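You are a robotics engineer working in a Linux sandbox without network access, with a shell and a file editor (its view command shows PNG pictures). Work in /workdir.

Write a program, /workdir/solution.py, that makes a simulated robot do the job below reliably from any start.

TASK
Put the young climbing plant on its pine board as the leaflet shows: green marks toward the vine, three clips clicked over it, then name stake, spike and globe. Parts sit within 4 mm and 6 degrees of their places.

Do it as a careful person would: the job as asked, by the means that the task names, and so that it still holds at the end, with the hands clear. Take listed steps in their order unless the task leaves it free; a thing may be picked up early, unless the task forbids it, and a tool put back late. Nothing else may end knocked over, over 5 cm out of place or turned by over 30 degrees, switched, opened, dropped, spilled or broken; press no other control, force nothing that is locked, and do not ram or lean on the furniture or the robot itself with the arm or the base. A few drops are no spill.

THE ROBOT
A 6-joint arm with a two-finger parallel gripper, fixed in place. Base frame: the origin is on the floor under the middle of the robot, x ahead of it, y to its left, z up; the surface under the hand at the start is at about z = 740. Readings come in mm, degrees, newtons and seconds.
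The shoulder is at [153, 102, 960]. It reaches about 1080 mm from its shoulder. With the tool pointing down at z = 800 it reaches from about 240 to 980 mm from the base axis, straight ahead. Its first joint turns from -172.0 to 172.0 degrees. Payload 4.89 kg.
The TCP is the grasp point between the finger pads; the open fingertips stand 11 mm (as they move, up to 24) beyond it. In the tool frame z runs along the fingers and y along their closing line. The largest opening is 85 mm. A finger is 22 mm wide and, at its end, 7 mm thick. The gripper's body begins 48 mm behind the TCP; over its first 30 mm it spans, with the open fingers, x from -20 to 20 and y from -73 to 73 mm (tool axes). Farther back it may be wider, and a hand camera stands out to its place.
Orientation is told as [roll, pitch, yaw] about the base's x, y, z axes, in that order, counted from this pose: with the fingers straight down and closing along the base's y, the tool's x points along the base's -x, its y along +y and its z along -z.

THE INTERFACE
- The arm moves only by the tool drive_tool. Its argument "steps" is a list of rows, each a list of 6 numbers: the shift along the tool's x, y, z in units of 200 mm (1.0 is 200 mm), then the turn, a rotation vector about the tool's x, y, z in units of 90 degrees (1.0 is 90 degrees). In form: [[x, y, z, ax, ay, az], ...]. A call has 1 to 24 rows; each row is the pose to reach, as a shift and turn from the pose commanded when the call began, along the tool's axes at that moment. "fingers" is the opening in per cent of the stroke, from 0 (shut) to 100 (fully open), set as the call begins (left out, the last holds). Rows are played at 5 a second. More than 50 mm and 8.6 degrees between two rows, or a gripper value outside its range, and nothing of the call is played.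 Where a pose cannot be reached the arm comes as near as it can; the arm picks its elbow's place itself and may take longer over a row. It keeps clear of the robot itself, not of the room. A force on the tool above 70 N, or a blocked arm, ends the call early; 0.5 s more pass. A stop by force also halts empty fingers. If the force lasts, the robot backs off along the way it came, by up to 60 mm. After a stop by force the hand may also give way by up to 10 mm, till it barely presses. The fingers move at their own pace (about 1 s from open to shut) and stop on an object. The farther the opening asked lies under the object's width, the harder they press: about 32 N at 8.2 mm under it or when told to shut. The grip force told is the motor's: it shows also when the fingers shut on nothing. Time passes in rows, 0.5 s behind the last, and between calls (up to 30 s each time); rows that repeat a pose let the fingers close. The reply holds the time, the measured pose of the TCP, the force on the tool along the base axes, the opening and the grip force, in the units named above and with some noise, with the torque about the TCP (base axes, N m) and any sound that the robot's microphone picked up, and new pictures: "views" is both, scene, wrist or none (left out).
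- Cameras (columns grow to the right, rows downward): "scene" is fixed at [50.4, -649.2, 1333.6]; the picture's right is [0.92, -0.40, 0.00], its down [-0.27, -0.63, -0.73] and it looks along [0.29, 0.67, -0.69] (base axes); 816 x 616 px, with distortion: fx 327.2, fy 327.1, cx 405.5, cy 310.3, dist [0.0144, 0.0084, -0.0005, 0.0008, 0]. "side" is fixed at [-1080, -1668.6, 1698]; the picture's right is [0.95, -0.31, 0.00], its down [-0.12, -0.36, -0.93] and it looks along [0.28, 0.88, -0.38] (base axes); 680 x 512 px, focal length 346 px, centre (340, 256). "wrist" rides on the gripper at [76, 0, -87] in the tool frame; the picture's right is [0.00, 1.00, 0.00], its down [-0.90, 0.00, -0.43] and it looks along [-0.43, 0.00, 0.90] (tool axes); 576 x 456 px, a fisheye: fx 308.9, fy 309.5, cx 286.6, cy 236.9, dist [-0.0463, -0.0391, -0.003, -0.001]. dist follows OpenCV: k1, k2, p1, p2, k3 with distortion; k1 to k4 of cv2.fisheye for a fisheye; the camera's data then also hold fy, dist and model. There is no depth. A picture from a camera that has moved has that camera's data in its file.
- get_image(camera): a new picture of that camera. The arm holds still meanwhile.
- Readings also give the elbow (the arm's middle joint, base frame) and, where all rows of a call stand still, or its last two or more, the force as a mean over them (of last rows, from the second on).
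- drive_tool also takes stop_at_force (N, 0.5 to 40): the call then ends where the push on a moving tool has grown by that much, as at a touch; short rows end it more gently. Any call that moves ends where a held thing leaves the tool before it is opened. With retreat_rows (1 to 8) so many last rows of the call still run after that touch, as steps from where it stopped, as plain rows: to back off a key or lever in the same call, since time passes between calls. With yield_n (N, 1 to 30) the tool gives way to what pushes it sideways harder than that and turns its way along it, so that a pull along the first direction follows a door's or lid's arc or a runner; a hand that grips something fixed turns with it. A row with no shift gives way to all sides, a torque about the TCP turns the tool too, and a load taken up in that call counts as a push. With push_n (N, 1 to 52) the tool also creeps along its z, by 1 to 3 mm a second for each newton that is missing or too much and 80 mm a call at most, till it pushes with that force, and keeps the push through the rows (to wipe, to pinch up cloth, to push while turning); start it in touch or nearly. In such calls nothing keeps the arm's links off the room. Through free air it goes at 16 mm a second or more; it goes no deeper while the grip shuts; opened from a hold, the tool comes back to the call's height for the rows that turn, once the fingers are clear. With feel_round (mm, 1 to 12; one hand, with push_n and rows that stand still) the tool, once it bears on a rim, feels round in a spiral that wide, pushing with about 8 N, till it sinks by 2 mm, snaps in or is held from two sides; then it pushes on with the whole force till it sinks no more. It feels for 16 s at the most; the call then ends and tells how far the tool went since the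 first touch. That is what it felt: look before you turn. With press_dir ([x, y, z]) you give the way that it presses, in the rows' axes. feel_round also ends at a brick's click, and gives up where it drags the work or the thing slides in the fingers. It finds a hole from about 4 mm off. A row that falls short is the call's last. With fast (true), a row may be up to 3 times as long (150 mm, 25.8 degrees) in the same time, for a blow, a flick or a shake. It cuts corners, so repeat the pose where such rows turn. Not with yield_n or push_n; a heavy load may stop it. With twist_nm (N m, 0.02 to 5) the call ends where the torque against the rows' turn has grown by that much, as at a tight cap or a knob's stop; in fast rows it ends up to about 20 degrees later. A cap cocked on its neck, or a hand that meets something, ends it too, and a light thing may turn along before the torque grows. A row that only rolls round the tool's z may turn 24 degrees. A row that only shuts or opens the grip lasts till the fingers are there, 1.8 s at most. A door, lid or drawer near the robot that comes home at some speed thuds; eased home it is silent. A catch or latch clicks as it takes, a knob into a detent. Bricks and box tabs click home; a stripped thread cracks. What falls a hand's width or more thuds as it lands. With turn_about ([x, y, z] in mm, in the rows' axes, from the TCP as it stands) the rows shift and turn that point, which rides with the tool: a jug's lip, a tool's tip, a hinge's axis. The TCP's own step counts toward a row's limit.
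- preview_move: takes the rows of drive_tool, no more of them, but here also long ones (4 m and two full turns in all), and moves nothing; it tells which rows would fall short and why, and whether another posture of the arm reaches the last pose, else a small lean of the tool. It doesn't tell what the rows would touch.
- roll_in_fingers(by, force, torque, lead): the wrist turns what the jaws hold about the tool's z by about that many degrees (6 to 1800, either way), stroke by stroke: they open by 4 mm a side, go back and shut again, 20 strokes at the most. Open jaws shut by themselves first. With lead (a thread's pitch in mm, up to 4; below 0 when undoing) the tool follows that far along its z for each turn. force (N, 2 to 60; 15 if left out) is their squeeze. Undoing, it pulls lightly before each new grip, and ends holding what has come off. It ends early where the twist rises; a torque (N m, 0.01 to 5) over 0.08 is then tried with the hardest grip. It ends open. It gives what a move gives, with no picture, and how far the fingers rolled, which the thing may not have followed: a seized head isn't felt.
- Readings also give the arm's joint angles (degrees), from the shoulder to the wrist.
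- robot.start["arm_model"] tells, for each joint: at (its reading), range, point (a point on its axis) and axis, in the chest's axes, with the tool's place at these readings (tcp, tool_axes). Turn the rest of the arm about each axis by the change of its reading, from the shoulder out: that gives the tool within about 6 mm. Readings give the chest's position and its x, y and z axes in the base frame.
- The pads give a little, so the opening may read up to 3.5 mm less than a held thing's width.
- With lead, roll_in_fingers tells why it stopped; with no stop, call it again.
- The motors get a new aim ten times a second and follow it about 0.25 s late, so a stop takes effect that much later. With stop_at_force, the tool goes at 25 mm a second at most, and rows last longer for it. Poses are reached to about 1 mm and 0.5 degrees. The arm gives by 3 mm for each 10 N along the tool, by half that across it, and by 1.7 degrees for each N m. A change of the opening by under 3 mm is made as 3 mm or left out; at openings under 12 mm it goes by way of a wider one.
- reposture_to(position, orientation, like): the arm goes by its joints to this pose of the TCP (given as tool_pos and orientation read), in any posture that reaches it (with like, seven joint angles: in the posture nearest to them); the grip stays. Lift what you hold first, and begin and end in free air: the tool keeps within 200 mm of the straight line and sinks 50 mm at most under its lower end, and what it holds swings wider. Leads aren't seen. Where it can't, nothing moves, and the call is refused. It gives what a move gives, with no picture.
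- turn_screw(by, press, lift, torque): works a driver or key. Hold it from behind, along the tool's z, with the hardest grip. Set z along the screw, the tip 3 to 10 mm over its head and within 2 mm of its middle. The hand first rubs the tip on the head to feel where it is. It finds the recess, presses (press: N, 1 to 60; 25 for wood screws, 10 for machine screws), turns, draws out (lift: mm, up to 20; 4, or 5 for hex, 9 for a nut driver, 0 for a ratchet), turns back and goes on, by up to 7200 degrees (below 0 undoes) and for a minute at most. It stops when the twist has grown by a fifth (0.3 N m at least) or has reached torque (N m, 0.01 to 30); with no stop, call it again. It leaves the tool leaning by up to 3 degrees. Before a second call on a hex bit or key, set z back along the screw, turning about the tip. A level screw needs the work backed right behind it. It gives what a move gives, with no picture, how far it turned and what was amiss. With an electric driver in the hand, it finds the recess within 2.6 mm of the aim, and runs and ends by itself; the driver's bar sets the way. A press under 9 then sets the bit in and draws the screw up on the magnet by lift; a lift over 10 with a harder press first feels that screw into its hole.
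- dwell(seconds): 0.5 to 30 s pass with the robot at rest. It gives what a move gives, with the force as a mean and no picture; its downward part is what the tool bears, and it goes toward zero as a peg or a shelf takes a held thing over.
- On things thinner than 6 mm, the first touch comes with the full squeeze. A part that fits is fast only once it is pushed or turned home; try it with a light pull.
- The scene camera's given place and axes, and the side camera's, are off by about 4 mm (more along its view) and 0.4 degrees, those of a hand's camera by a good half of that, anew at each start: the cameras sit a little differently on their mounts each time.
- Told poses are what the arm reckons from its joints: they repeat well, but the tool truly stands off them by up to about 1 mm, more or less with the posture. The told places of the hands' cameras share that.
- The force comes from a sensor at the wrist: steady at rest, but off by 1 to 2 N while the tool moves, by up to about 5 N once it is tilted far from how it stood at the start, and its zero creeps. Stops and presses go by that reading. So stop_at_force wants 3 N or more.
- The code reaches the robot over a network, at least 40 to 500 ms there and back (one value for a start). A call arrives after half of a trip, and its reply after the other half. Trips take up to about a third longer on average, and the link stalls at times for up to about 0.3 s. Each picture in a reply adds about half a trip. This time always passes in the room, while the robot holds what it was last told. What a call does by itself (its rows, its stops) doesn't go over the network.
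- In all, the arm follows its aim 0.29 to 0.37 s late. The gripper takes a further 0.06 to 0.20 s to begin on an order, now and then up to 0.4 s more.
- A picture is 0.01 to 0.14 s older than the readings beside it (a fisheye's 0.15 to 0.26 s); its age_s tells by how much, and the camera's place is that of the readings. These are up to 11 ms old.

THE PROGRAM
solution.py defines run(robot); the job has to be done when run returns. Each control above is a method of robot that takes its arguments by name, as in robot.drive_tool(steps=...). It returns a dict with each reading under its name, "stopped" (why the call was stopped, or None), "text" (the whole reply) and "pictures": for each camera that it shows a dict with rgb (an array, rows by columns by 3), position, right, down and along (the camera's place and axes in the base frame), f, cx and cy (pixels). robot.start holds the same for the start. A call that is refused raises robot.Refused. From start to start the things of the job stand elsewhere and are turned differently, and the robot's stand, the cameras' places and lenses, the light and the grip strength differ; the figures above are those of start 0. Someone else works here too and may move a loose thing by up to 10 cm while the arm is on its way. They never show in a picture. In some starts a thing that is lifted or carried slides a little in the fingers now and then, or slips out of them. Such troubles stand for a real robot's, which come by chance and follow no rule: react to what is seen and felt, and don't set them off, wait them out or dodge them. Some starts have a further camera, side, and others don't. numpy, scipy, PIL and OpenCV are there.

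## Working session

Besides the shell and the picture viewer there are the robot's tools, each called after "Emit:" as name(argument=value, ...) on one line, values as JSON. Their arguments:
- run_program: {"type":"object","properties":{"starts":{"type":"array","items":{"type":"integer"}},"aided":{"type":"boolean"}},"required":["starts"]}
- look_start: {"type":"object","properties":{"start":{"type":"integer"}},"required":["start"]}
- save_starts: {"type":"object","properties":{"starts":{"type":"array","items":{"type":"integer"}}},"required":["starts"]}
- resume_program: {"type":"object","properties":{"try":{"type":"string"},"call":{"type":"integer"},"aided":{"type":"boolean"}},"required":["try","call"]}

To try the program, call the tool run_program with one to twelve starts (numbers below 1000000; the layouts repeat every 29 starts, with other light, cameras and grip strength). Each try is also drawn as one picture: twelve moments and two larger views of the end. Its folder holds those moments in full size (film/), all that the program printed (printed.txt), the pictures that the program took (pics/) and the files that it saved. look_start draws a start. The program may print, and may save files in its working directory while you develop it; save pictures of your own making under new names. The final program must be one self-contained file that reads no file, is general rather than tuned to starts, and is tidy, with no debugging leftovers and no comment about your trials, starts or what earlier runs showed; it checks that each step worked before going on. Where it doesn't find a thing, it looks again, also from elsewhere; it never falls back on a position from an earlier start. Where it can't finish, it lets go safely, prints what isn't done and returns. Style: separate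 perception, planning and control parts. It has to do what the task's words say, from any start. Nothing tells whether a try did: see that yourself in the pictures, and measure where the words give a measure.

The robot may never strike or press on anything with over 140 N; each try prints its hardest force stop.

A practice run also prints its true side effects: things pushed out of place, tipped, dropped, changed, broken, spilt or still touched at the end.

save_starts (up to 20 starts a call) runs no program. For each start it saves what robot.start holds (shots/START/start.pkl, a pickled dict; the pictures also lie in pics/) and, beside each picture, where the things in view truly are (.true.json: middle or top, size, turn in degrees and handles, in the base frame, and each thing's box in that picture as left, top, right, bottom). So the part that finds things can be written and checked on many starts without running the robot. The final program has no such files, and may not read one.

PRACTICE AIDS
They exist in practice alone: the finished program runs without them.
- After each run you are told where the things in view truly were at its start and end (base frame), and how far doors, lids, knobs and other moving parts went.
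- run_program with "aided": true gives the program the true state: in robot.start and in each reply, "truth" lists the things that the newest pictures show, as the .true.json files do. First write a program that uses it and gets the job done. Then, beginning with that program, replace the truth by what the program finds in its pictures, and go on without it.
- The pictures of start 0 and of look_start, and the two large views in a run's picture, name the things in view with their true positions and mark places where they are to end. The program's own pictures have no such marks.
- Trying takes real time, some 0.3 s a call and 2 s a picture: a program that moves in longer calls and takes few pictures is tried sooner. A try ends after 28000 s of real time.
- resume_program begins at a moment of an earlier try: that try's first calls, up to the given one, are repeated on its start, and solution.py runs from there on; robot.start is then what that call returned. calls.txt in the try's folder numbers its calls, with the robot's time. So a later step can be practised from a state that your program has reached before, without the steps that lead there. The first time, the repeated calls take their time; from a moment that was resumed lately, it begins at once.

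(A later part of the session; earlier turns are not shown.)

```bash
cd /workdir && cat src/60_control.py src/70_handling.py
```

```text
# ======================================================================================
# Control: moving the arm and the fingers
# ======================================================================================

class Trouble(Exception):
    """A step did not work out."""


class Dropped(Trouble):
    """What the fingers held has left them."""


class Moved(Trouble):
    """The pot is no longer where it was."""


class Arm:
    """Drives the robot by poses in the base frame and keeps its latest readings."""

    def __init__(self, robot):
        self.robot = robot
        self.reply = robot.start
        self.aim = self.pose
        self.sounds = []
        self.held_width = None

    @property
    def pose(self):
        turn = Rotation.from_euler("xyz", self.reply["orientation"], degrees=True).as_matrix()
        return Pose(self.reply["tool_pos"], turn @ TOOL_DOWN)

    @property
    def opening(self):
        return float(self.reply["grip_width"])

    def _note(self, reply):
        self.reply = {**self.reply, **reply}
        self.sounds += [line[6:].strip() for line in reply["text"].splitlines() if line.startswith("heard:")]

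    def _check_grip(self):
        if self.held_width is not None and self.opening < self.held_width - 3:
            self.held_width = None
            raise Dropped("it slipped out of the fingers")

    def picture(self):
        self._note(self.robot.get_image(camera="wrist"))
        self._check_grip()
        return self.reply["pictures"]["wrist"]

    def play(self, poses, **options):
        """Plays poses as rows. False where the call was stopped or fell short."""
        for first in range(0, len(poses), 24):
            part = poses[first:first + 24]
            rows = [np.r_[self.aim.local(pose.p) / 200, vec_of(self.aim.R.T @ pose.R) / 90].tolist() for pose in part]
            self._note(self.robot.drive_tool(steps=rows, **options))
            shift, turn = self.pose.gap_to(part[-1])
            arrived = not self.reply["stopped"] and shift < 8 and turn < 4
            self.aim = part[-1] if arrived else self.pose
            self._check_grip()
            if not arrived:
                return False
        return True

    def line(self, goal, step=20.0, **options):
        """A straight move in rows of at most `step`."""
        shift, turn = self.aim.gap_to(goal)
        count = max(1, math.ceil(shift / step), math.ceil(turn / min(7.5, step / 2)))
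        return self.play([self.aim.toward(goal, (k + 1) / count) for k in range(count)] + [goal], **options)

    def settle(self, goal, step=15.0):
        """A straight move through free air that ends with the readings on the goal."""
        for _ in range(3):
            if not self.line(goal, step):
                raise Trouble("the arm was held up")
            self.aim = self.pose
            shift, turn = self.aim.gap_to(goal)
            if shift < 0.35 and turn < 0.2:
                break

    def grip(self, opening):
        self.play([self.aim] * 4, fingers=float(np.clip(opening / 0.85, 0, 100)))
        return self.opening

    def release(self, opening):
        self.held_width = None
        self.grip(opening)


# ======================================================================================
# Control: looking, picking and placing
# ======================================================================================

# Views for a close look: distance, heading and lean. The heading counts from a part's own where it has a front.
CLOSE_VIEWS = {"pot": [(220, 30, 0), (200, -50, 20)], "board": [(260, 0, 0)], "plant": [(250, 35, 25)],
               "clip": [(190, 0, -10)], "stake": [(190, -40, 20), (190, 40, 20)],
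               "spike": [(210, 40, 10)], "globe": [(220, 40, 10)]}
CALIBRATION_VIEWS = [(260, 0, -20), (200, 70, 10), (165, 40, 35), (200, -70, 10), (175, -20, 35)]
NUDGES = [(0, 0), (1, 0), (-1, 0), (0, 1.2), (0, -1.2), (2, 0), (-2, 0)]


class Handler:
    """Moves the hand about, keeps the scene up to date from its camera, and picks and places parts."""

    def __init__(self, robot):
        self.arm = Arm(robot)
        self.planner = Planner(Kinematics(robot.start))
        self.scene = Scene()
        self.lens = Lens()

    @property
    def world(self):
        """The planner, up to date with the scene."""
        self.planner.learn(self.scene)
        return self.planner

    def travel(self, goal, opening=None):
        """Goes to a pose round the obstacles. False where there is no way."""
        narrowing = opening is not None and opening < self.arm.opening - 1
        if narrowing:
            self.arm.grip(opening)
        rows = self.world.path(self.arm.aim, goal, max(self.arm.opening, opening or 0))
        if rows is None:
            return False
        options = {} if opening is None or narrowing else {"fingers": opening / 0.85}
        if not self.arm.play(rows + [goal], **options):
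            raise Trouble("the arm was held up")
        return True

    def look(self, target=None):
        """A picture from here, in which the held part is refitted and the other parts are checked."""
        view = View(self.arm.picture(), self.lens, self.arm.pose, self.arm.opening)
        if self.scene.held:
            self.scene.weigh(view)
        if self.scene.mat is not None:
            self.scene.follow(view, target)
        return view

    def look_at(self, point, distance, yaw, lean, target=None):
        """A picture of a point from the best free viewpoint near the wished one; None where there is none."""
        opening = None if self.scene.held else 85
        poses = viewpoints(self.world, point, distance, yaw, lean, opening or self.arm.opening)
        poses = (pose for pose in poses if target is None or self.scene.in_sight(target, pose(CAMERA_PLACE), point))
        for pose in itertools.islice(poses, 4):
            if self.travel(pose, opening):
                return self.look(target)
        return None

    def survey(self, swing=0.0):
        """Pictures of the whole mat from above."""
        mat = self.scene.mat
        sides = sorted((-300, -100, 100, 300), reverse=bool(mat.local(self.arm.aim.p)[1] > 0))
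        views = [self.look_at(mat((130, side, 0)), 530, mat.yaw + swing, 0) for side in sides]
        return [view for view in views if view]

    def search(self, names):
        """Finds parts anywhere on the bench, looking again from other directions for those that stay hidden."""
        for swing in (0, -40, 40):
            views = self.survey(swing)
            names = [name for name in names if not (views and self.scene.find(name, views))]
            if not names:
                return
        raise Trouble("could not find " + ", ".join(names))

    def locate(self, name, wishes=None):
        """Close pictures that agree on where a part is; follows it where it has been moved."""
        scene, views = self.scene, []
        wishes = wishes or CLOSE_VIEWS[kind_of(name)]
        for _ in range(len(wishes) + 4):
            if name not in scene.poses:
                self.search([name])
            pose = scene.poses[name]
            point = pose({"pot": (0, 0, SOIL), "plant": (15, 0, 70)}.get(name, SHAPES[kind_of(name)].centre))
            front = {"plant": pose.yaw, "stake": pose.yaw}.get(name, bearing(point)) if pose.tilt < 30 else bearing(point)
            distance, yaw, lean = wishes[len(views)]
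            view = self.look_at(point, distance, front + yaw, lean, name)
            if view is None:
                wishes = wishes[:len(views)] + wishes[len(views) + 1:]
            elif scene.track(name, views + [view]):
                views.append(view)
            elif scene.find(name, [view], point):
                views = []
            else:
                views = []
                self.search([name])
            if len(views) == len(wishes):
                break
        if not views:
            raise Trouble(f"could not get a clear look at the {name}")
        return views

    def options(self, name, grasps):
        ignore = PARTS if name in self.scene.potted else ()
        return pick_options(self.world, name, self.scene.poses[name], grasps, ignore)

    def pick(self, name, views, options):
        """Grasps and lifts a part. False, with the hand clear and empty, where it wasn't there as expected."""
        scene, arm = self.scene, self.arm
        for stance, grasp, _ in options[:4]:
            planned = scene.poses[name]
            if self.travel(planned @ stance @ grasp.standoff, grasp.spread):
                break
        else:
            raise Trouble(f"found no way to the {name}")
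        if not scene.track(name, views + [self.look(name)], 3.0) or planned.gap_to(scene.poses[name])[0] > 6:
            return False
        part, standoff = scene.poses[name] @ stance, arm.aim
        tool = part @ grasp.pose
        if self.world.supposing(**{name: None}).room(tool, grasp.spread, ["floor", *scene.potted, "pot"]) < 0:
            return False
        arm.settle(tool.toward(part @ grasp.standoff, 0.35))
        arm.line(tool, 5, stop_at_force=5)
        if arm.pose.gap_to(tool)[0] > 3 or abs(arm.grip(grasp.shut) - grasp.width) > 2.5:
            arm.grip(grasp.spread)
            arm.line(standoff, 12)
            return False
        arm.held_width = arm.opening
        scene.lifted(name, grasp.pose.inverse())
        upward = part.R[:, 2] if name in ("stake", "plant") and part.tilt < 30 else Z
        if not arm.line(arm.aim.shifted(upward * (70 if name == "board" else 58)), 10):
            raise Trouble(f"the {name} did not come up")
        self.look()
        return True

    def take(self, name):
        """Picks a part up in a grasp that can seat it, first shifting it or its neighbour where need be."""
        for _ in range(6):
            views = self.locate(name)
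            options = self.options(name, GRASPS[kind_of(name)])
            cramped = not options or name in CLIPS and options[0][2] < 5
            if cramped and name in CLIPS and self.options(name, SHIFTING_GRASPS):
                self.set_aside(name, views)
            elif not options:
                loose = [other for other in CLIPS + ROUND if other in self.scene.poses and other not in [name] + self.scene.potted]
                other = blocker(self.world, name, self.scene.poses[name], loose)
                if other is None:
                    raise Trouble(f"the {name} cannot be grasped where it is")
                self.set_aside(other, self.locate(other))
            elif self.pick(name, views, options):
                return
        raise Trouble(f"could not pick up the {name}")

    def set_aside(self, name, views):
        options = self.options(name, SHIFTING_GRASPS if name in CLIPS else GRASPS[name])
        if options and self.pick(name, views, options):
            self.put_down()

    def put_down(self):
        """Lays a held clip on a free spot, or stands a held spike or globe in its holder."""
        scene, arm, name = self.scene, self.arm, self.scene.held
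        if name in ROUND:
            for seat in holder_seats(self.world, name, scene.hold):
                if self.travel(self.tool_for(seat @ STOWING.outside[0])):
                    return self.insert(STOWING, lambda view: seat, (-8, 12), potted=False)
            raise Trouble(f"found no place to put down the {name}")
        for spot in itertools.islice(free_spots(self.world, name, scene.hold), 6):
            if self.travel(self.tool_for(spot.shifted(50 * Z))):
                self.look()
                if self.world.supposing().room(self.tool_for(spot), 46, ["floor"]) > 8:
                    arm.settle(self.tool_for(spot.shifted(12 * Z)))
                    arm.line(self.tool_for(spot), 4, stop_at_force=4)
                    arm.release(arm.opening + 14)
                    scene.released(spot)
                    arm.line(arm.aim.shifted(55 * Z), 12)
                    return
        raise Trouble(f"found no place to put down the {name}")

    def tool_for(self, part):
        """The tool pose that brings the held part to a pose."""
        return part @ self.scene.hold.inverse()

    def insert(self, entry, sight, depths=(-3, 3.5), potted=True):
        """From the first pose of an entry, leads the held part to its seat and lets go of it there.

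        `sight` gives the seat's pose from a fresh picture; `depths` are the heights over the seat that count as home.
        """
        scene, arm = self.scene, self.arm
        seat = sight(self.look())
        for pose in entry.outside[1:]:
            arm.settle(self.tool_for(seat @ pose))
        for nudge in NUDGES:
            seat = sight(self.look())
            hover = self.tool_for(seat @ entry.outside[-1]).shifted(seat.R @ (*nudge, 0))
            arm.settle(hover)
            passed = [hover]
            for pose in entry.inside:
                if not arm.line(self.tool_for(seat @ pose).shifted(seat.R @ (*nudge, 0)), 4, stop_at_force=entry.push):
                    break
                passed.append(arm.aim)
            part = arm.pose @ scene.hold
            if self.is_home(seat, part, depths, sight):
                arm.release(entry.release)
                scene.released(part, potted)
                arm.line(entry.way_out(arm.aim, seat), 12)
                return
            for pose in passed[::-1]:
                arm.line(pose, 6)
        raise Trouble(f"the {scene.held} does not go in")

    def is_home(self, seat, part, depths, sight):
        if self.scene.held not in CLIPS:
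            return depths[0] < seat.local(part.p)[2] < depths[1]
        seat = sight(self.look())
        x, y, z = seat.local((self.arm.pose @ self.scene.hold).p)
        return x > -5.5 and abs(y) < 2 and abs(z) < 3
```

```bash
cd /workdir && cat src/90_job.py dev/fake.py
```

```text
# ======================================================================================
# The job
# ======================================================================================

class Job(Handler):
    """The steps of the leaflet, each checked before the next."""

    def __init__(self, robot):
        super().__init__(robot)
        self.done = []

    def find_bench(self):
        """Rises above everything, finds the mat and the parts, and calibrates the camera on the pot."""
        arm, scene, views = self.arm, self.scene, []
        arm.line(Pose((*arm.aim.p[:2], max(1200, arm.aim.p[2])), arm.aim.R), 30, fingers=100)
        first = float(np.clip(bearing(arm.aim.p), -35, 55))
        for yaw in [first] + sorted((-40, 10, 60), key=lambda yaw: abs(yaw - first))[1:]:
            if self.travel(Pose(500 * heading(yaw) + 1260 * Z, tool_axes(yaw))):
                views.append(self.look())
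                mat, score = find_mat(views)
                if score > 0.7:
                    break
        if not views or score < 0.35:
            raise Trouble("could not find the mat")
        self.lens.cast = colour_cast(views, mat)
        scene.mat = mat
        views = self.survey()
        scene.fit_mat(views, 12.0)
        self.lens.cast = colour_cast(views, scene.mat)
        missing = [name for name in PARTS if not scene.find(name, views)]
        if set(missing) & set(UNSEEN_FLOORS):
            self.search([name for name in missing if name in UNSEEN_FLOORS])
        close = self.locate("pot", CALIBRATION_VIEWS)
        steady = [view for view in views if scene.shows("pot", view) > 0.3]
        for slack in (4.0, 2.0):
            scene.place("pot", scene.fit_resting("pot", steady + close, scene.poses["pot"], slack, calibrate=True).pose)
        scene.fit_mat(views + close, 4.0)
        for name in [name for name in scene.poses if name != "pot"]:
            scene.track(name, sorted(views, key=lambda view: scene.shows(name, view)))

    def turn_pot(self):
        """Turns the pot by its rim till the arm can reach every step of the job."""
        arm, scene = self.arm, self.scene
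        for _ in range(5):
            pot = scene.poses["pot"]
            goal = best_pot_pose(self.world, pot)
            shift, turn = pot.gap_to(goal)
            if shift < 8 and turn < 3.5:
                return
            stroke = rim_stroke(self.world, pot, goal)
            if stroke is None or not self.travel(stroke[0].backed(55), RIM_SPREAD):
                raise Trouble("found no way to turn the pot")
            if scene.track("pot", [self.look("pot")]) and pot.gap_to(scene.poses["pot"])[0] < 4:
                arm.line(stroke[0], 6, stop_at_force=5)
                if 2 < arm.grip(0) < 9:
                    held = arm.pose.inverse() @ pot
                    arm.play(stroke[1:] + stroke[-1:])
                    scene.place("pot", arm.pose @ held)
                arm.grip(RIM_SPREAD)
                arm.line(arm.aim.backed(55), 15)
            self.locate("pot")
        raise Trouble("the pot would not turn")

    def sight_seat(self, name, view):
        """The seat of a part, from a fresh fit of what it goes into."""
        scene = self.scene
        anchors = ["board"] if name in CLIPS else ["pot", "spike"] if name == "globe" else ["pot"]
        for anchor in anchors:
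            if not scene.track(anchor, [view], 3.0) and anchor != "spike":
                raise Moved(f"the {anchor} is not where it was")
        return seat_of(name, scene.poses)

    def seat(self, name):
        """Takes a part, puts it in its place and looks whether it sits there."""
        scene, entry = self.scene, ENTRIES[kind_of(name)]
        for _ in range(3):
            if scene.held != name:
                self.take(name)
            if not self.travel(self.tool_for(seat_of(name, scene.poses) @ entry.outside[0])):
                raise Trouble(f"found no way to bring the {name} to the pot")
            self.insert(entry, functools.partial(self.sight_seat, name), (-3, 17) if name == "spike" else (-3, 3.5))
            if self.sits(name):
                return
        raise Trouble(f"the {name} does not sit right")

    def sits(self, name):
        """Whether a part that has just been let go is within its tolerance."""
        scene, view = self.scene, self.look(name)
        seat = seat_of(name, scene.poses)
        if name == "spike":
            scene.place(name, seat)
        scene.track("board" if name in CLIPS else "pot", [view], 3.0)
        if not scene.track(name, [view], 4.0):
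            scene.forget(name)
            return False
        shift, turn = misfit(name, scene.poses)
        return shift < (6.0 if name in CLIPS else 3.8) and turn < (10 if name in CLIPS else 4.8)

    def easiest_clip(self, name):
        """Gives the name of the next clip to the loose one that is easiest to take."""
        def ease(other):
            rooms = [[room for _, _, room in self.options(other, grasps)] for grasps in (GRASPS["clip"], SHIFTING_GRASPS[:6])]
            return 2 * min(max(rooms[0], default=0), 10) + min(max(rooms[1], default=0), 10)

        loose = [other for other in CLIPS if other in self.scene.poses and other not in self.scene.potted]
        if name in loose:
            self.scene.swap(name, max(loose, key=ease))

    def click(self, name):
        """Squeezes a seated clip and the board together till the clip snaps home."""
        arm, scene, pinch = self.arm, self.scene, PINCHES[name]
        for _ in range(3):
            if not self.travel(seat_of(name, scene.poses) @ pinch.standoff, pinch.spread):
                raise Trouble(f"found no way to squeeze {name}")
            standoff, view = arm.aim, self.look()
            self.sight_seat(name, view)
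            scene.track(name, [view], 3.0)
            tool = pinch_pose(name, scene.poses)
            arm.settle(tool.backed(30))
            arm.line(tool, 5, stop_at_force=5)
            heard = len(arm.sounds)
            for squeeze in (3.5, 7, 10.5, 14) if arm.pose.gap_to(tool)[0] < 3 else ():
                arm.grip(pinch.width - squeeze)
                if any("snap" in sound for sound in arm.sounds[heard:]):
                    break
            arm.grip(pinch.spread)
            arm.line(standoff, 12)
            if any("snap" in sound for sound in arm.sounds[heard:]):
                scene.place(name, seat_of(name, scene.poses))
                return
        raise Trouble(f"{name} did not click")

    def fit_clip(self, name):
        if name not in self.scene.potted:
            if self.scene.held != name:
                self.easiest_clip(name)
            self.seat(name)
        self.click(name)

    def attempt(self, label, step, *names):
        """Runs a step; after trouble, gets clear and runs it again."""
        for remaining in (3, 2, 1, 0):
            try:
                step(*names)
                self.done.append(label)
                return
            except Trouble as trouble:
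                print(f"{label}: {trouble}")
                if not remaining:
                    raise
                self.recover(trouble)

    def recover(self, trouble):
        if isinstance(trouble, Dropped):
            self.scene.released(None)
            self.arm.grip(self.arm.opening + 10)

    def work(self):
        self.attempt("look", self.find_bench)
        self.attempt("pot", self.turn_pot)
        for name in PARTS[1:]:
            self.attempt(name, self.fit_clip if name in CLIPS else self.seat, name)

    def withdraw(self):
        """Takes the hand up and away from the plant."""
        yaw = bearing(self.arm.aim.p)
        for turn in (0, -25, 25):
            if self.travel(Pose(480 * heading(yaw + turn) + 1260 * Z, tool_axes(yaw + turn))):
                return


def run(robot):
    job = Job(robot)
    try:
        job.work()
    except Trouble:
        print("Not done:", ", ".join(name for name in PARTS[1:] if name not in job.done))
    job.withdraw()
# dry run with true poses instead of pictures: python3 dev/fake.py START...
import sys,pickle,os,json,time; sys.path[:0]=['/workdir','/workdir/dev']
import numpy as np, solution as S, lib
from scipy.spatial.transform import Rotation
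V='-v' in sys.argv
class Fake:
    class Refused(Exception): pass
    def __init__(s,n):
        s.start=pickle.load(open(f'/workdir/shots/{n}/start.pkl','rb')); s.r=dict(s.start,stopped=None); s.r['pictures']={'wrist':{}}
        W=lib.true_poses(json.load(open(f'/workdir/shots/{n}/pics/000_scene.true.json'))['things']); W={k:S.Pose(v.p,v.R) for k,v in W.items()}
        s.mat=W.pop('mat'); s.W={('clip '+str(int(k[4])+1) if k.startswith('clip') else k):v for k,v in W.items()}
        s.P=S.Pose(s.r['tool_pos'],Rotation.from_euler('xyz',s.r['orientation'],degrees=True).as_matrix()@S.TOOL_DOWN); s.K=S.Kinematics(s.start); s.calls=s.pics=0; s.low=[]
    def drive_tool(s,steps,fingers=None,**k):
        last=s.P; s.calls+=1; f=sys._getframe(2); names=[]
        while f: names.append(f.f_code.co_name); f=f.f_back
        for r in steps:
            P=s.P.nudged(np.array(r)*([200]*3+[90]*3)); g=last.gap_to(P); assert g[0]<=50 and g[1]<=8.6,g; last=P
            if s.K.joints(P) is None: s.low.append('REACH '+'/'.join(names[:3]))
        text=''; sc=s.job.scene
        if 'insert' in names and k.get('stop_at_force') and sc.held not in S.CLIPS:
            fl=sys._getframe(3).f_locals; z=fl['seat'].local((P@sc.hold).p)[2]
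            if z<0: P=P.shifted(-z*S.Z)
        s.P=P; s.r=dict(s.r,tool_pos=P.p.round(1).tolist(),orientation=Rotation.from_matrix(P.R@S.TOOL_DOWN).as_euler('xyz',degrees=True).round(1).tolist(),time_s=round(s.r['time_s']+0.2*len(steps)+0.8,1))
        if fingers is not None:
            w=fingers*.85; fl=sys._getframe(3).f_locals
            if names[1]=='pick' and w<fl['grasp'].width: w=fl['grasp'].width
            if names[1]=='turn_pot': w=max(w,4.8)
            if names[1]=='click' and w<50: text='heard: snap'
            s.r['grip_width']=w
        s.r['text']=text
        return s.r
    def get_image(s,camera): s.pics+=1; return dict(s.r,text='')
class View:
    def __init__(s,pic,lens,tool,opening): s.tool=tool
def dry(n):
    f=Fake(n); S.View=View; S.find_mat=lambda v:(f.mat,1); S.colour_cast=lambda *a:0; C=S.Scene
    C.fit_mat=C.follow=lambda *a:None; C.weigh=C.track=lambda *a:True; C.shows=lambda *a:1
    def find(s,name,views,near=None):
        if name in f.W: s.poses[name]=f.W[name]
        return name in f.W
    C.find=find; C.fit_resting=lambda s,name,v,g,*a,**k:S.Sighting(g,[1],[99])
    ev=[]
    class J(S.Job):
        def set_aside(s,name,views): ev.append('aside '+name); super().set_aside(name,views)
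        def pick(s,name,views,options):
            st,g,r=options[0]; G=S.GRASPS[S.kind_of(name)]; ev.append(f'{name[:2]}{name[5:]}:{G.index(g) if g in G else "s"}{"b" if st.tilt>1 else ""}/{r:.0f}'); return super().pick(name,views,options)
        def look_at(s,*a):
            v=super().look_at(*a)
            if v is None: ev.append(f'NOVIEW {a[4:]}')
            return v
    j=f.job=J(f); t=time.process_time()
    try: j.work()
    except S.Trouble as e: print('FAILED',e)
    j.withdraw()
    print(n,f'{f.calls}c {f.pics}p {f.r["time_s"]:.0f}s cpu {time.process_time()-t:.0f}',' '.join(e for e in ev if not e.startswith('aside cl')),set(f.low) or '',flush=True)
for n in sys.argv[1:]:
    if n!='-v': dry(int(n))
```

```bash
cd /workdir && cat src/30_vision.py
```

```text
# ======================================================================================
# Perception: pictures, colours and the fitting of shapes
# ======================================================================================

def ramp(value, zero, one):
    return np.clip((value - zero) / (one - zero), 0, 1)


# How well a shade fits a material, from its logarithmic brightness, warmth and greenness beside the grey mat's.
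MATERIALS = {
    "green": lambda light, warm, green: ramp(green, 0.05, 0.17),
    "blue": lambda light, warm, green: ramp(warm, -0.07, -0.2),
    "clay": lambda light, warm, green: ramp(0.35 * warm - green, 0.0, 0.3),
    "red": lambda light, warm, green: ramp(0.1 * warm - green, 0.0, 0.13),
    "plastic": lambda light, warm, green: ramp(green - 0.3 * np.maximum(warm, 0), 0.04, 0.14),
    "grey": lambda light, warm, green: ramp(np.hypot(warm, 2 * green), 0.22, 0.08),
    "wood": lambda light, warm, green: ramp(warm, 0.12, 0.3) * ramp(green, 0.2, 0.1),
    "pale": lambda light, warm, green: ramp(light, -0.15, 0.3) * ramp(warm, 0.3, 0.1) * ramp(green, 0.15, 0.05),
    "dark": lambda light, warm, green: ramp(light, -0.35, -0.7) * ramp(warm, 0.5, 0.25) * ramp(green, 0.15, 0.05),
    "hole": lambda light, warm, green: ramp(light, -0.8, -1.5),
    "soil": lambda light, warm, green: np.maximum(ramp(light, -0.25, -0.65), ramp(warm, 0.3, 0.5)),
}
SEE_THROUGH = ("hole", "soil")


class Lens:
    """What the hand camera has learnt about itself: how it sits on its mount, and its colour cast."""

    def __init__(self):
        self.mount = Pose()
        self.cast = np.zeros(3, np.float32)


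class View:
    """A picture of the hand camera, and where it was taken."""

    FIELD = 56.0

    def __init__(self, picture, lens, tool, opening):
        left, _, right = np.linalg.svd(np.column_stack([picture[axis] for axis in ("right", "down", "along")]))
        self.told = Pose(picture["position"], left @ right)
        self.lens, self.tool, self.opening = lens, tool, opening
        self.screens = [(Hand.at(opening).shape, tool)]
        self.focal = np.array([picture["f"], picture["fy"]])
        self.centre = np.array([picture["cx"], picture["cy"]])
        self.dist = np.r_[np.array(picture["dist"])[::-1], 1.0]
        self.rgb = cv2.GaussianBlur(np.array(picture["rgb"], np.float32), (0, 0), 0.6)
        height, width = self.rgb.shape[:2]
        self.level = float(np.median(np.log(self.rgb[height // 10:height * 6 // 10:3, width // 6:-width // 6:3].mean(axis=2) + 14)))
        self._open = None

    @property
    def pose(self):
        return self.told @ self.lens.mount

    def pixels(self, local):
        """Where points, given in the camera's frame, appear in the picture."""
        off = np.hypot(local[..., 0], local[..., 1]) + 1e-9
        angle = np.minimum(np.arctan2(off, local[..., 2]), 1.15)
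        return local[..., :2] * (angle * np.polyval(self.dist, angle * angle) / off)[..., None] * self.focal + self.centre

    def project(self, points):
        return self.pixels(self.pose.local(points))

    def covers(self, pixels, border=4.0):
        angle = math.radians(self.FIELD)
        radius = self.focal[0] * angle * np.polyval(self.dist, angle * angle)
        size = np.array(self.rgb.shape[1::-1]) - 1
        return (np.all((pixels > border) & (pixels < size - border), axis=-1)
                & (np.linalg.norm(pixels - self.centre, axis=-1) < radius - border))

    @property
    def open_area(self):
        """A mask of the pixels that show the room, and not the hand or what it holds."""
        if self._open is None:
            rows, columns = np.indices(self.rgb.shape[:2])
            mask = self.covers(np.dstack([columns, rows])).astype(np.uint8)
            for shape, place in self.screens:
                for corners in shape.corners:
                    cv2.fillConvexPoly(mask, cv2.convexHull(self.project(place(corners)).astype(np.int32)), 0)
            self._open = cv2.erode(mask, np.ones((7, 7), np.uint8)).astype(np.float32)
        return self._open

    @staticmethod
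    def read(image, pixels):
        pixels = pixels.astype(np.float32)
        return cv2.remap(image, pixels[..., 0], pixels[..., 1], cv2.INTER_LINEAR)

    def shade(self, rgb):
        red, green, blue = np.moveaxis(np.log(rgb + 14) - self.lens.cast, -1, 0)
        return (red + green + blue) / 3 - self.level, red - blue, green - (red + blue) / 2

    def edges(self, pixels, normals, materials, creases, reach):
        """For each expected edge point: offsets along its normal at which the picture has an edge, and their merit."""
        steps = np.arange(-reach - 2, reach + 2.1, 0.5)
        line = pixels[:, None] + steps[:, None] * normals[:, None]
        side = normals[:, None, ::-1] * (1, -1)
        profile = sum(self.read(self.rgb, line + k * side) for k in (-1, 0, 1)) / 3
        slope = np.linalg.norm(profile[:, 2:] - profile[:, :-2], axis=2)
        before, here, after = slope[:, 2:-4], slope[:, 3:-3], slope[:, 4:-2]
        offsets = steps[4:-4] + 0.25 * np.clip((after - before) / np.maximum(2 * here - before - after, 1e-6), -1, 1)
        contrast = here / (profile[:, 4:-4].mean(axis=2) + 40)
        merit = ((here >= before) & (here > after)) * ramp(contrast, 0.02, 0.1)
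        shades = self.shade(profile)
        for material in set(materials):
            rows = materials == material
            likeness = MATERIALS[material](*(shade[rows] for shade in shades))
            inside, outside = likeness[:, :-8], likeness[:, 8:]
            if material == "pale":
                fitting = 0.5 * ramp(shades[2][rows, :-8], 0.15, 0.05) * (1 + ramp(inside - outside, -0.1, 0.1))
            else:
                fitting = np.sqrt(inside) * (0.15 + 0.85 * ramp(inside - outside, -0.05, 0.3))
            merit[rows] *= np.where(creases[rows, None], 0.5 * np.sqrt(inside * outside), fitting)
        best = np.argsort(-merit, axis=1)[:, :6]
        return np.take_along_axis(offsets, best, 1), np.take_along_axis(merit, best, 1)


class Shape:
    """Convex pieces of known materials, whose edges can be looked for in pictures."""

    def __init__(self, pieces):
        planes, edges, self.first = [], [], []
        for index, (_, corners) in enumerate(pieces):
            hull = ConvexHull(corners)
            self.first.append(sum(map(len, planes)))
            planes.append(hull.equations[np.unique(hull.equations.round(4), axis=0, return_index=True)[1]])
            for face, others in enumerate(hull.neighbors):
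                for k, other in enumerate(others):
                    normals = hull.equations[[face, other], :3]
                    if other > face and normals[0] @ normals[1] < 0.9999:
                        edges.append(np.r_[corners[np.delete(hull.simplices[face], k)].ravel(), normals.ravel(), index])
        edges = np.array(edges)
        self.planes = np.vstack(planes)
        self.ends, self.normals = edges[:, :6].reshape(-1, 2, 3), edges[:, 6:12].reshape(-1, 2, 3)
        self.owner = edges[:, 12].astype(int)
        self.materials = np.array([material for material, _ in pieces])
        self.solid = ~np.isin(self.materials, SEE_THROUGH)
        self.corners = [corners for _, corners in pieces]
        corners = np.vstack(self.corners)
        self.centre = (corners.min(axis=0) + corners.max(axis=0)) / 2
        self.reach = np.linalg.norm(corners - self.centre, axis=1).max()

    def lead(self, eye, points):
        """For each point and piece: how far before the point its line of sight enters the piece, or -inf."""
        far = np.linalg.norm(points - eye, axis=1, keepdims=True)
        rate = (((points - eye) / far) @ self.planes[:, :3].T).astype(np.float32) + np.float32(1e-9)
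        meet = -(self.planes[:, :3] @ eye + self.planes[:, 3]).astype(np.float32) / rate
        enter = np.maximum.reduceat(np.where(rate < 0, meet, 0), self.first, axis=1)
        leave = np.minimum.reduceat(np.where(rate > 0, meet, np.inf), self.first, axis=1)
        return np.where(enter < leave, far - enter, -np.inf)

    def hides(self, eye, points, slack=1.5):
        hidden = np.zeros(len(points), bool)
        rays = unit(points - eye)
        passing = np.linalg.norm(np.cross(rays, self.centre - eye), axis=1) < self.reach
        if passing.any():
            hidden[passing] = (self.lead(eye, points[passing])[:, self.solid] > slack).any(axis=1)
        return hidden

    def outline(self, eye, step):
        """Points on the edges seen from the eye, their outward directions, materials, and which are mere creases."""
        facing = np.einsum("ijk,ik->ij", self.normals, unit(eye - self.ends.mean(axis=1)))
        rim = facing[:, 0] * facing[:, 1] < 0
        sharp = np.sum(self.normals[:, 0] * self.normals[:, 1], axis=1) < 0.5
        crease = (facing.min(axis=1) > 0.25) & sharp & np.isin(self.materials[self.owner], ("green", "clay"))
        chosen = np.flatnonzero((rim | crease) & np.isin(self.materials[self.owner], list(MATERIALS)))
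        lengths = np.linalg.norm(self.ends[chosen, 1] - self.ends[chosen, 0], axis=1)
        stations = np.cumsum(lengths)
        marks = np.arange(step / 2, stations[-1], step)
        index = np.searchsorted(stations, marks)
        share = np.clip((stations[index] - marks) / lengths[index], 0.1, 0.9)[:, None]
        edge = chosen[index]
        run = self.ends[edge, 1] - self.ends[edge, 0]
        points = self.ends[edge, 0] + share * run
        across = np.cross(unit(run), unit(points - eye))
        sidelong = np.linalg.norm(across, axis=1) > 0.3
        outward = unit(across) * np.sign(np.sum(across * self.normals[edge].sum(axis=1), axis=1) + 1e-9)[:, None]
        materials, crease = self.materials[self.owner[edge]], crease[edge]
        lead = self.lead(eye, points + 0.35 * outward)
        alike = (lead > -np.inf) & (self.materials == materials[:, None])
        shown = np.where(crease, ~(lead[:, self.solid] > 1.5).any(axis=1), ~(alike | (lead > 2.0) & self.solid).any(axis=1))
        for face in (0, 1):
            beside = points[crease] + 0.3 * self.normals[edge[crease], face] - 0.3 * self.normals[edge[crease], 1 - face]
            shown[crease] &= ~self.hides(eye, beside, 0.0)
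        shown &= sidelong
        return points[shown], outward[shown], materials[shown], crease[shown]


SHAPES = {name: Shape(pieces) for name, pieces in PIECES.items()}


class Sighting:
    """A fitted pose, the share of its expected edges that were found, and how many were in view."""

    def __init__(self, pose, shares, counts):
        self.pose, self.shares, self.counts = pose, np.array(shares), np.array(counts)
        self.count = int(self.counts.sum())
        self.share = float(self.shares @ self.counts / max(self.count, 1))


class Matches:
    """The edges of a shape that one view should show, and the edges that it does show near them."""

    def __init__(self, view, shape, pose, screens, reach):
        eye = view.pose.p
        scale = np.linalg.norm(eye - pose(shape.centre)) / view.focal[0]
        points, outward, materials, creases = shape.outline(pose.local(eye), max(2.5 * scale, shape.reach / 45))
        world, outward = pose(points), outward @ pose.R.T
        pixels = view.project(world)
        shown = view.covers(pixels)
        for screen, place in view.screens + screens:
            for side in (-1.2, 1.2):
                shown[shown] = ~screen.hides(place.local(eye), place.local(world[shown] + side * scale * outward[shown]), 3.0)
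        self.view, self.points, self.pixels = view, points[shown], pixels[shown]
        self.count = len(self.points)
        if self.count:
            along = np.cross(unit(world - eye), outward)[shown]
            tangents = unit(view.project(world[shown] + 0.1 * along) - self.pixels)[:, ::-1] * (1, -1)
            sense = np.sum(tangents * (view.project(world[shown] + 0.1 * outward[shown]) - self.pixels), axis=1)
            self.normals = tangents * np.sign(sense)[:, None]
            self.materials, self.creases = materials[shown], creases[shown]
            self.offsets, self.merits = view.edges(self.pixels, self.normals, self.materials, self.creases, reach)

    def shifts(self, pose, camera):
        """How far the edge points move along their normals with the shape and the camera placed so."""
        return np.sum((self.view.pixels(camera.local(pose(self.points))) - self.pixels) * self.normals, axis=1)

    def pull(self, shifts, spread):
        """The gap from each edge point to the edges near it, and the trust in that gap."""
        gaps = self.offsets - shifts[:, None]
        weights = self.merits * np.exp(-0.5 * (gaps / spread) ** 2)
        total = weights.sum(axis=1)
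        return np.sum(weights * gaps, axis=1) / (total + 1e-9), total / (total + 0.25)

    def share(self):
        found = ((np.abs(self.offsets) < 1.2) * ramp(self.merits, 0.05, 0.3)).max(axis=1)
        return float(np.average(found, weights=np.where(self.creases, 0.2, 1.0)))


def fit_shape(shape, views, guess, freedom, screens=(), slack=4.0, frame=None, calibrate=False):
    """Moves a shape from its guessed pose till its edges lie on those in the views.

    `freedom` tells how far it may stray along and about the axes of `frame`, `slack` how far off its edges may be.
    """
    frame = frame or guess
    held = frame.inverse() @ guess
    lens = views[0].lens
    prior = np.r_[freedom, (2.5, 2.5, 3.0, 0.3, 0.3, 0.3)] if calibrate else np.array(freedom, float)
    state, mount = np.zeros(len(prior)), lens.mount

    def placed(values):
        return frame.nudged(values[:6]) @ held, mount.nudged(values[6:]) if calibrate else mount

    def spread_in(view, size):
        return float(np.clip(size * view.focal[0] / np.linalg.norm(view.pose.p - guess(shape.centre)), 0.7, 14.0))

    for size in [slack * 0.45 ** k for k in range(6) if slack * 0.45 ** k > 0.6] + [0.35, 0.0]:
        pose, lens.mount = placed(state)
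        matches = [Matches(view, shape, pose, list(screens), math.ceil(2.2 * spread_in(view, size))) for view in views]
        seen = [match for match in matches if match.count]
        if not seen or not size:
            break
        nudged = [placed(state + 0.05 * axis) for axis in np.eye(len(prior))]
        rates = [np.column_stack([match.shifts(p, match.view.told @ m) for p, m in nudged]) / 0.05 for match in seen]
        step = np.zeros(len(prior))
        for narrowing in np.geomspace(1.0, 0.5, 8):
            normal, right = np.diag(prior ** -2.0), -(state + step) / prior ** 2
            for match, rate in zip(seen, rates):
                spread = spread_in(match.view, size * narrowing)
                gaps, trust = match.pull(rate @ step, spread)
                weights = trust * min(1.0, 80 / match.count) / (0.5 * spread + 0.2) ** 2
                normal, right = normal + (rate.T * weights) @ rate, right + (rate.T * weights) @ gaps
            step += np.linalg.solve(normal, right)
        state += step
    return Sighting(pose, [match.share() if match.count else 0.0 for match in matches], [match.count for match in matches])
```

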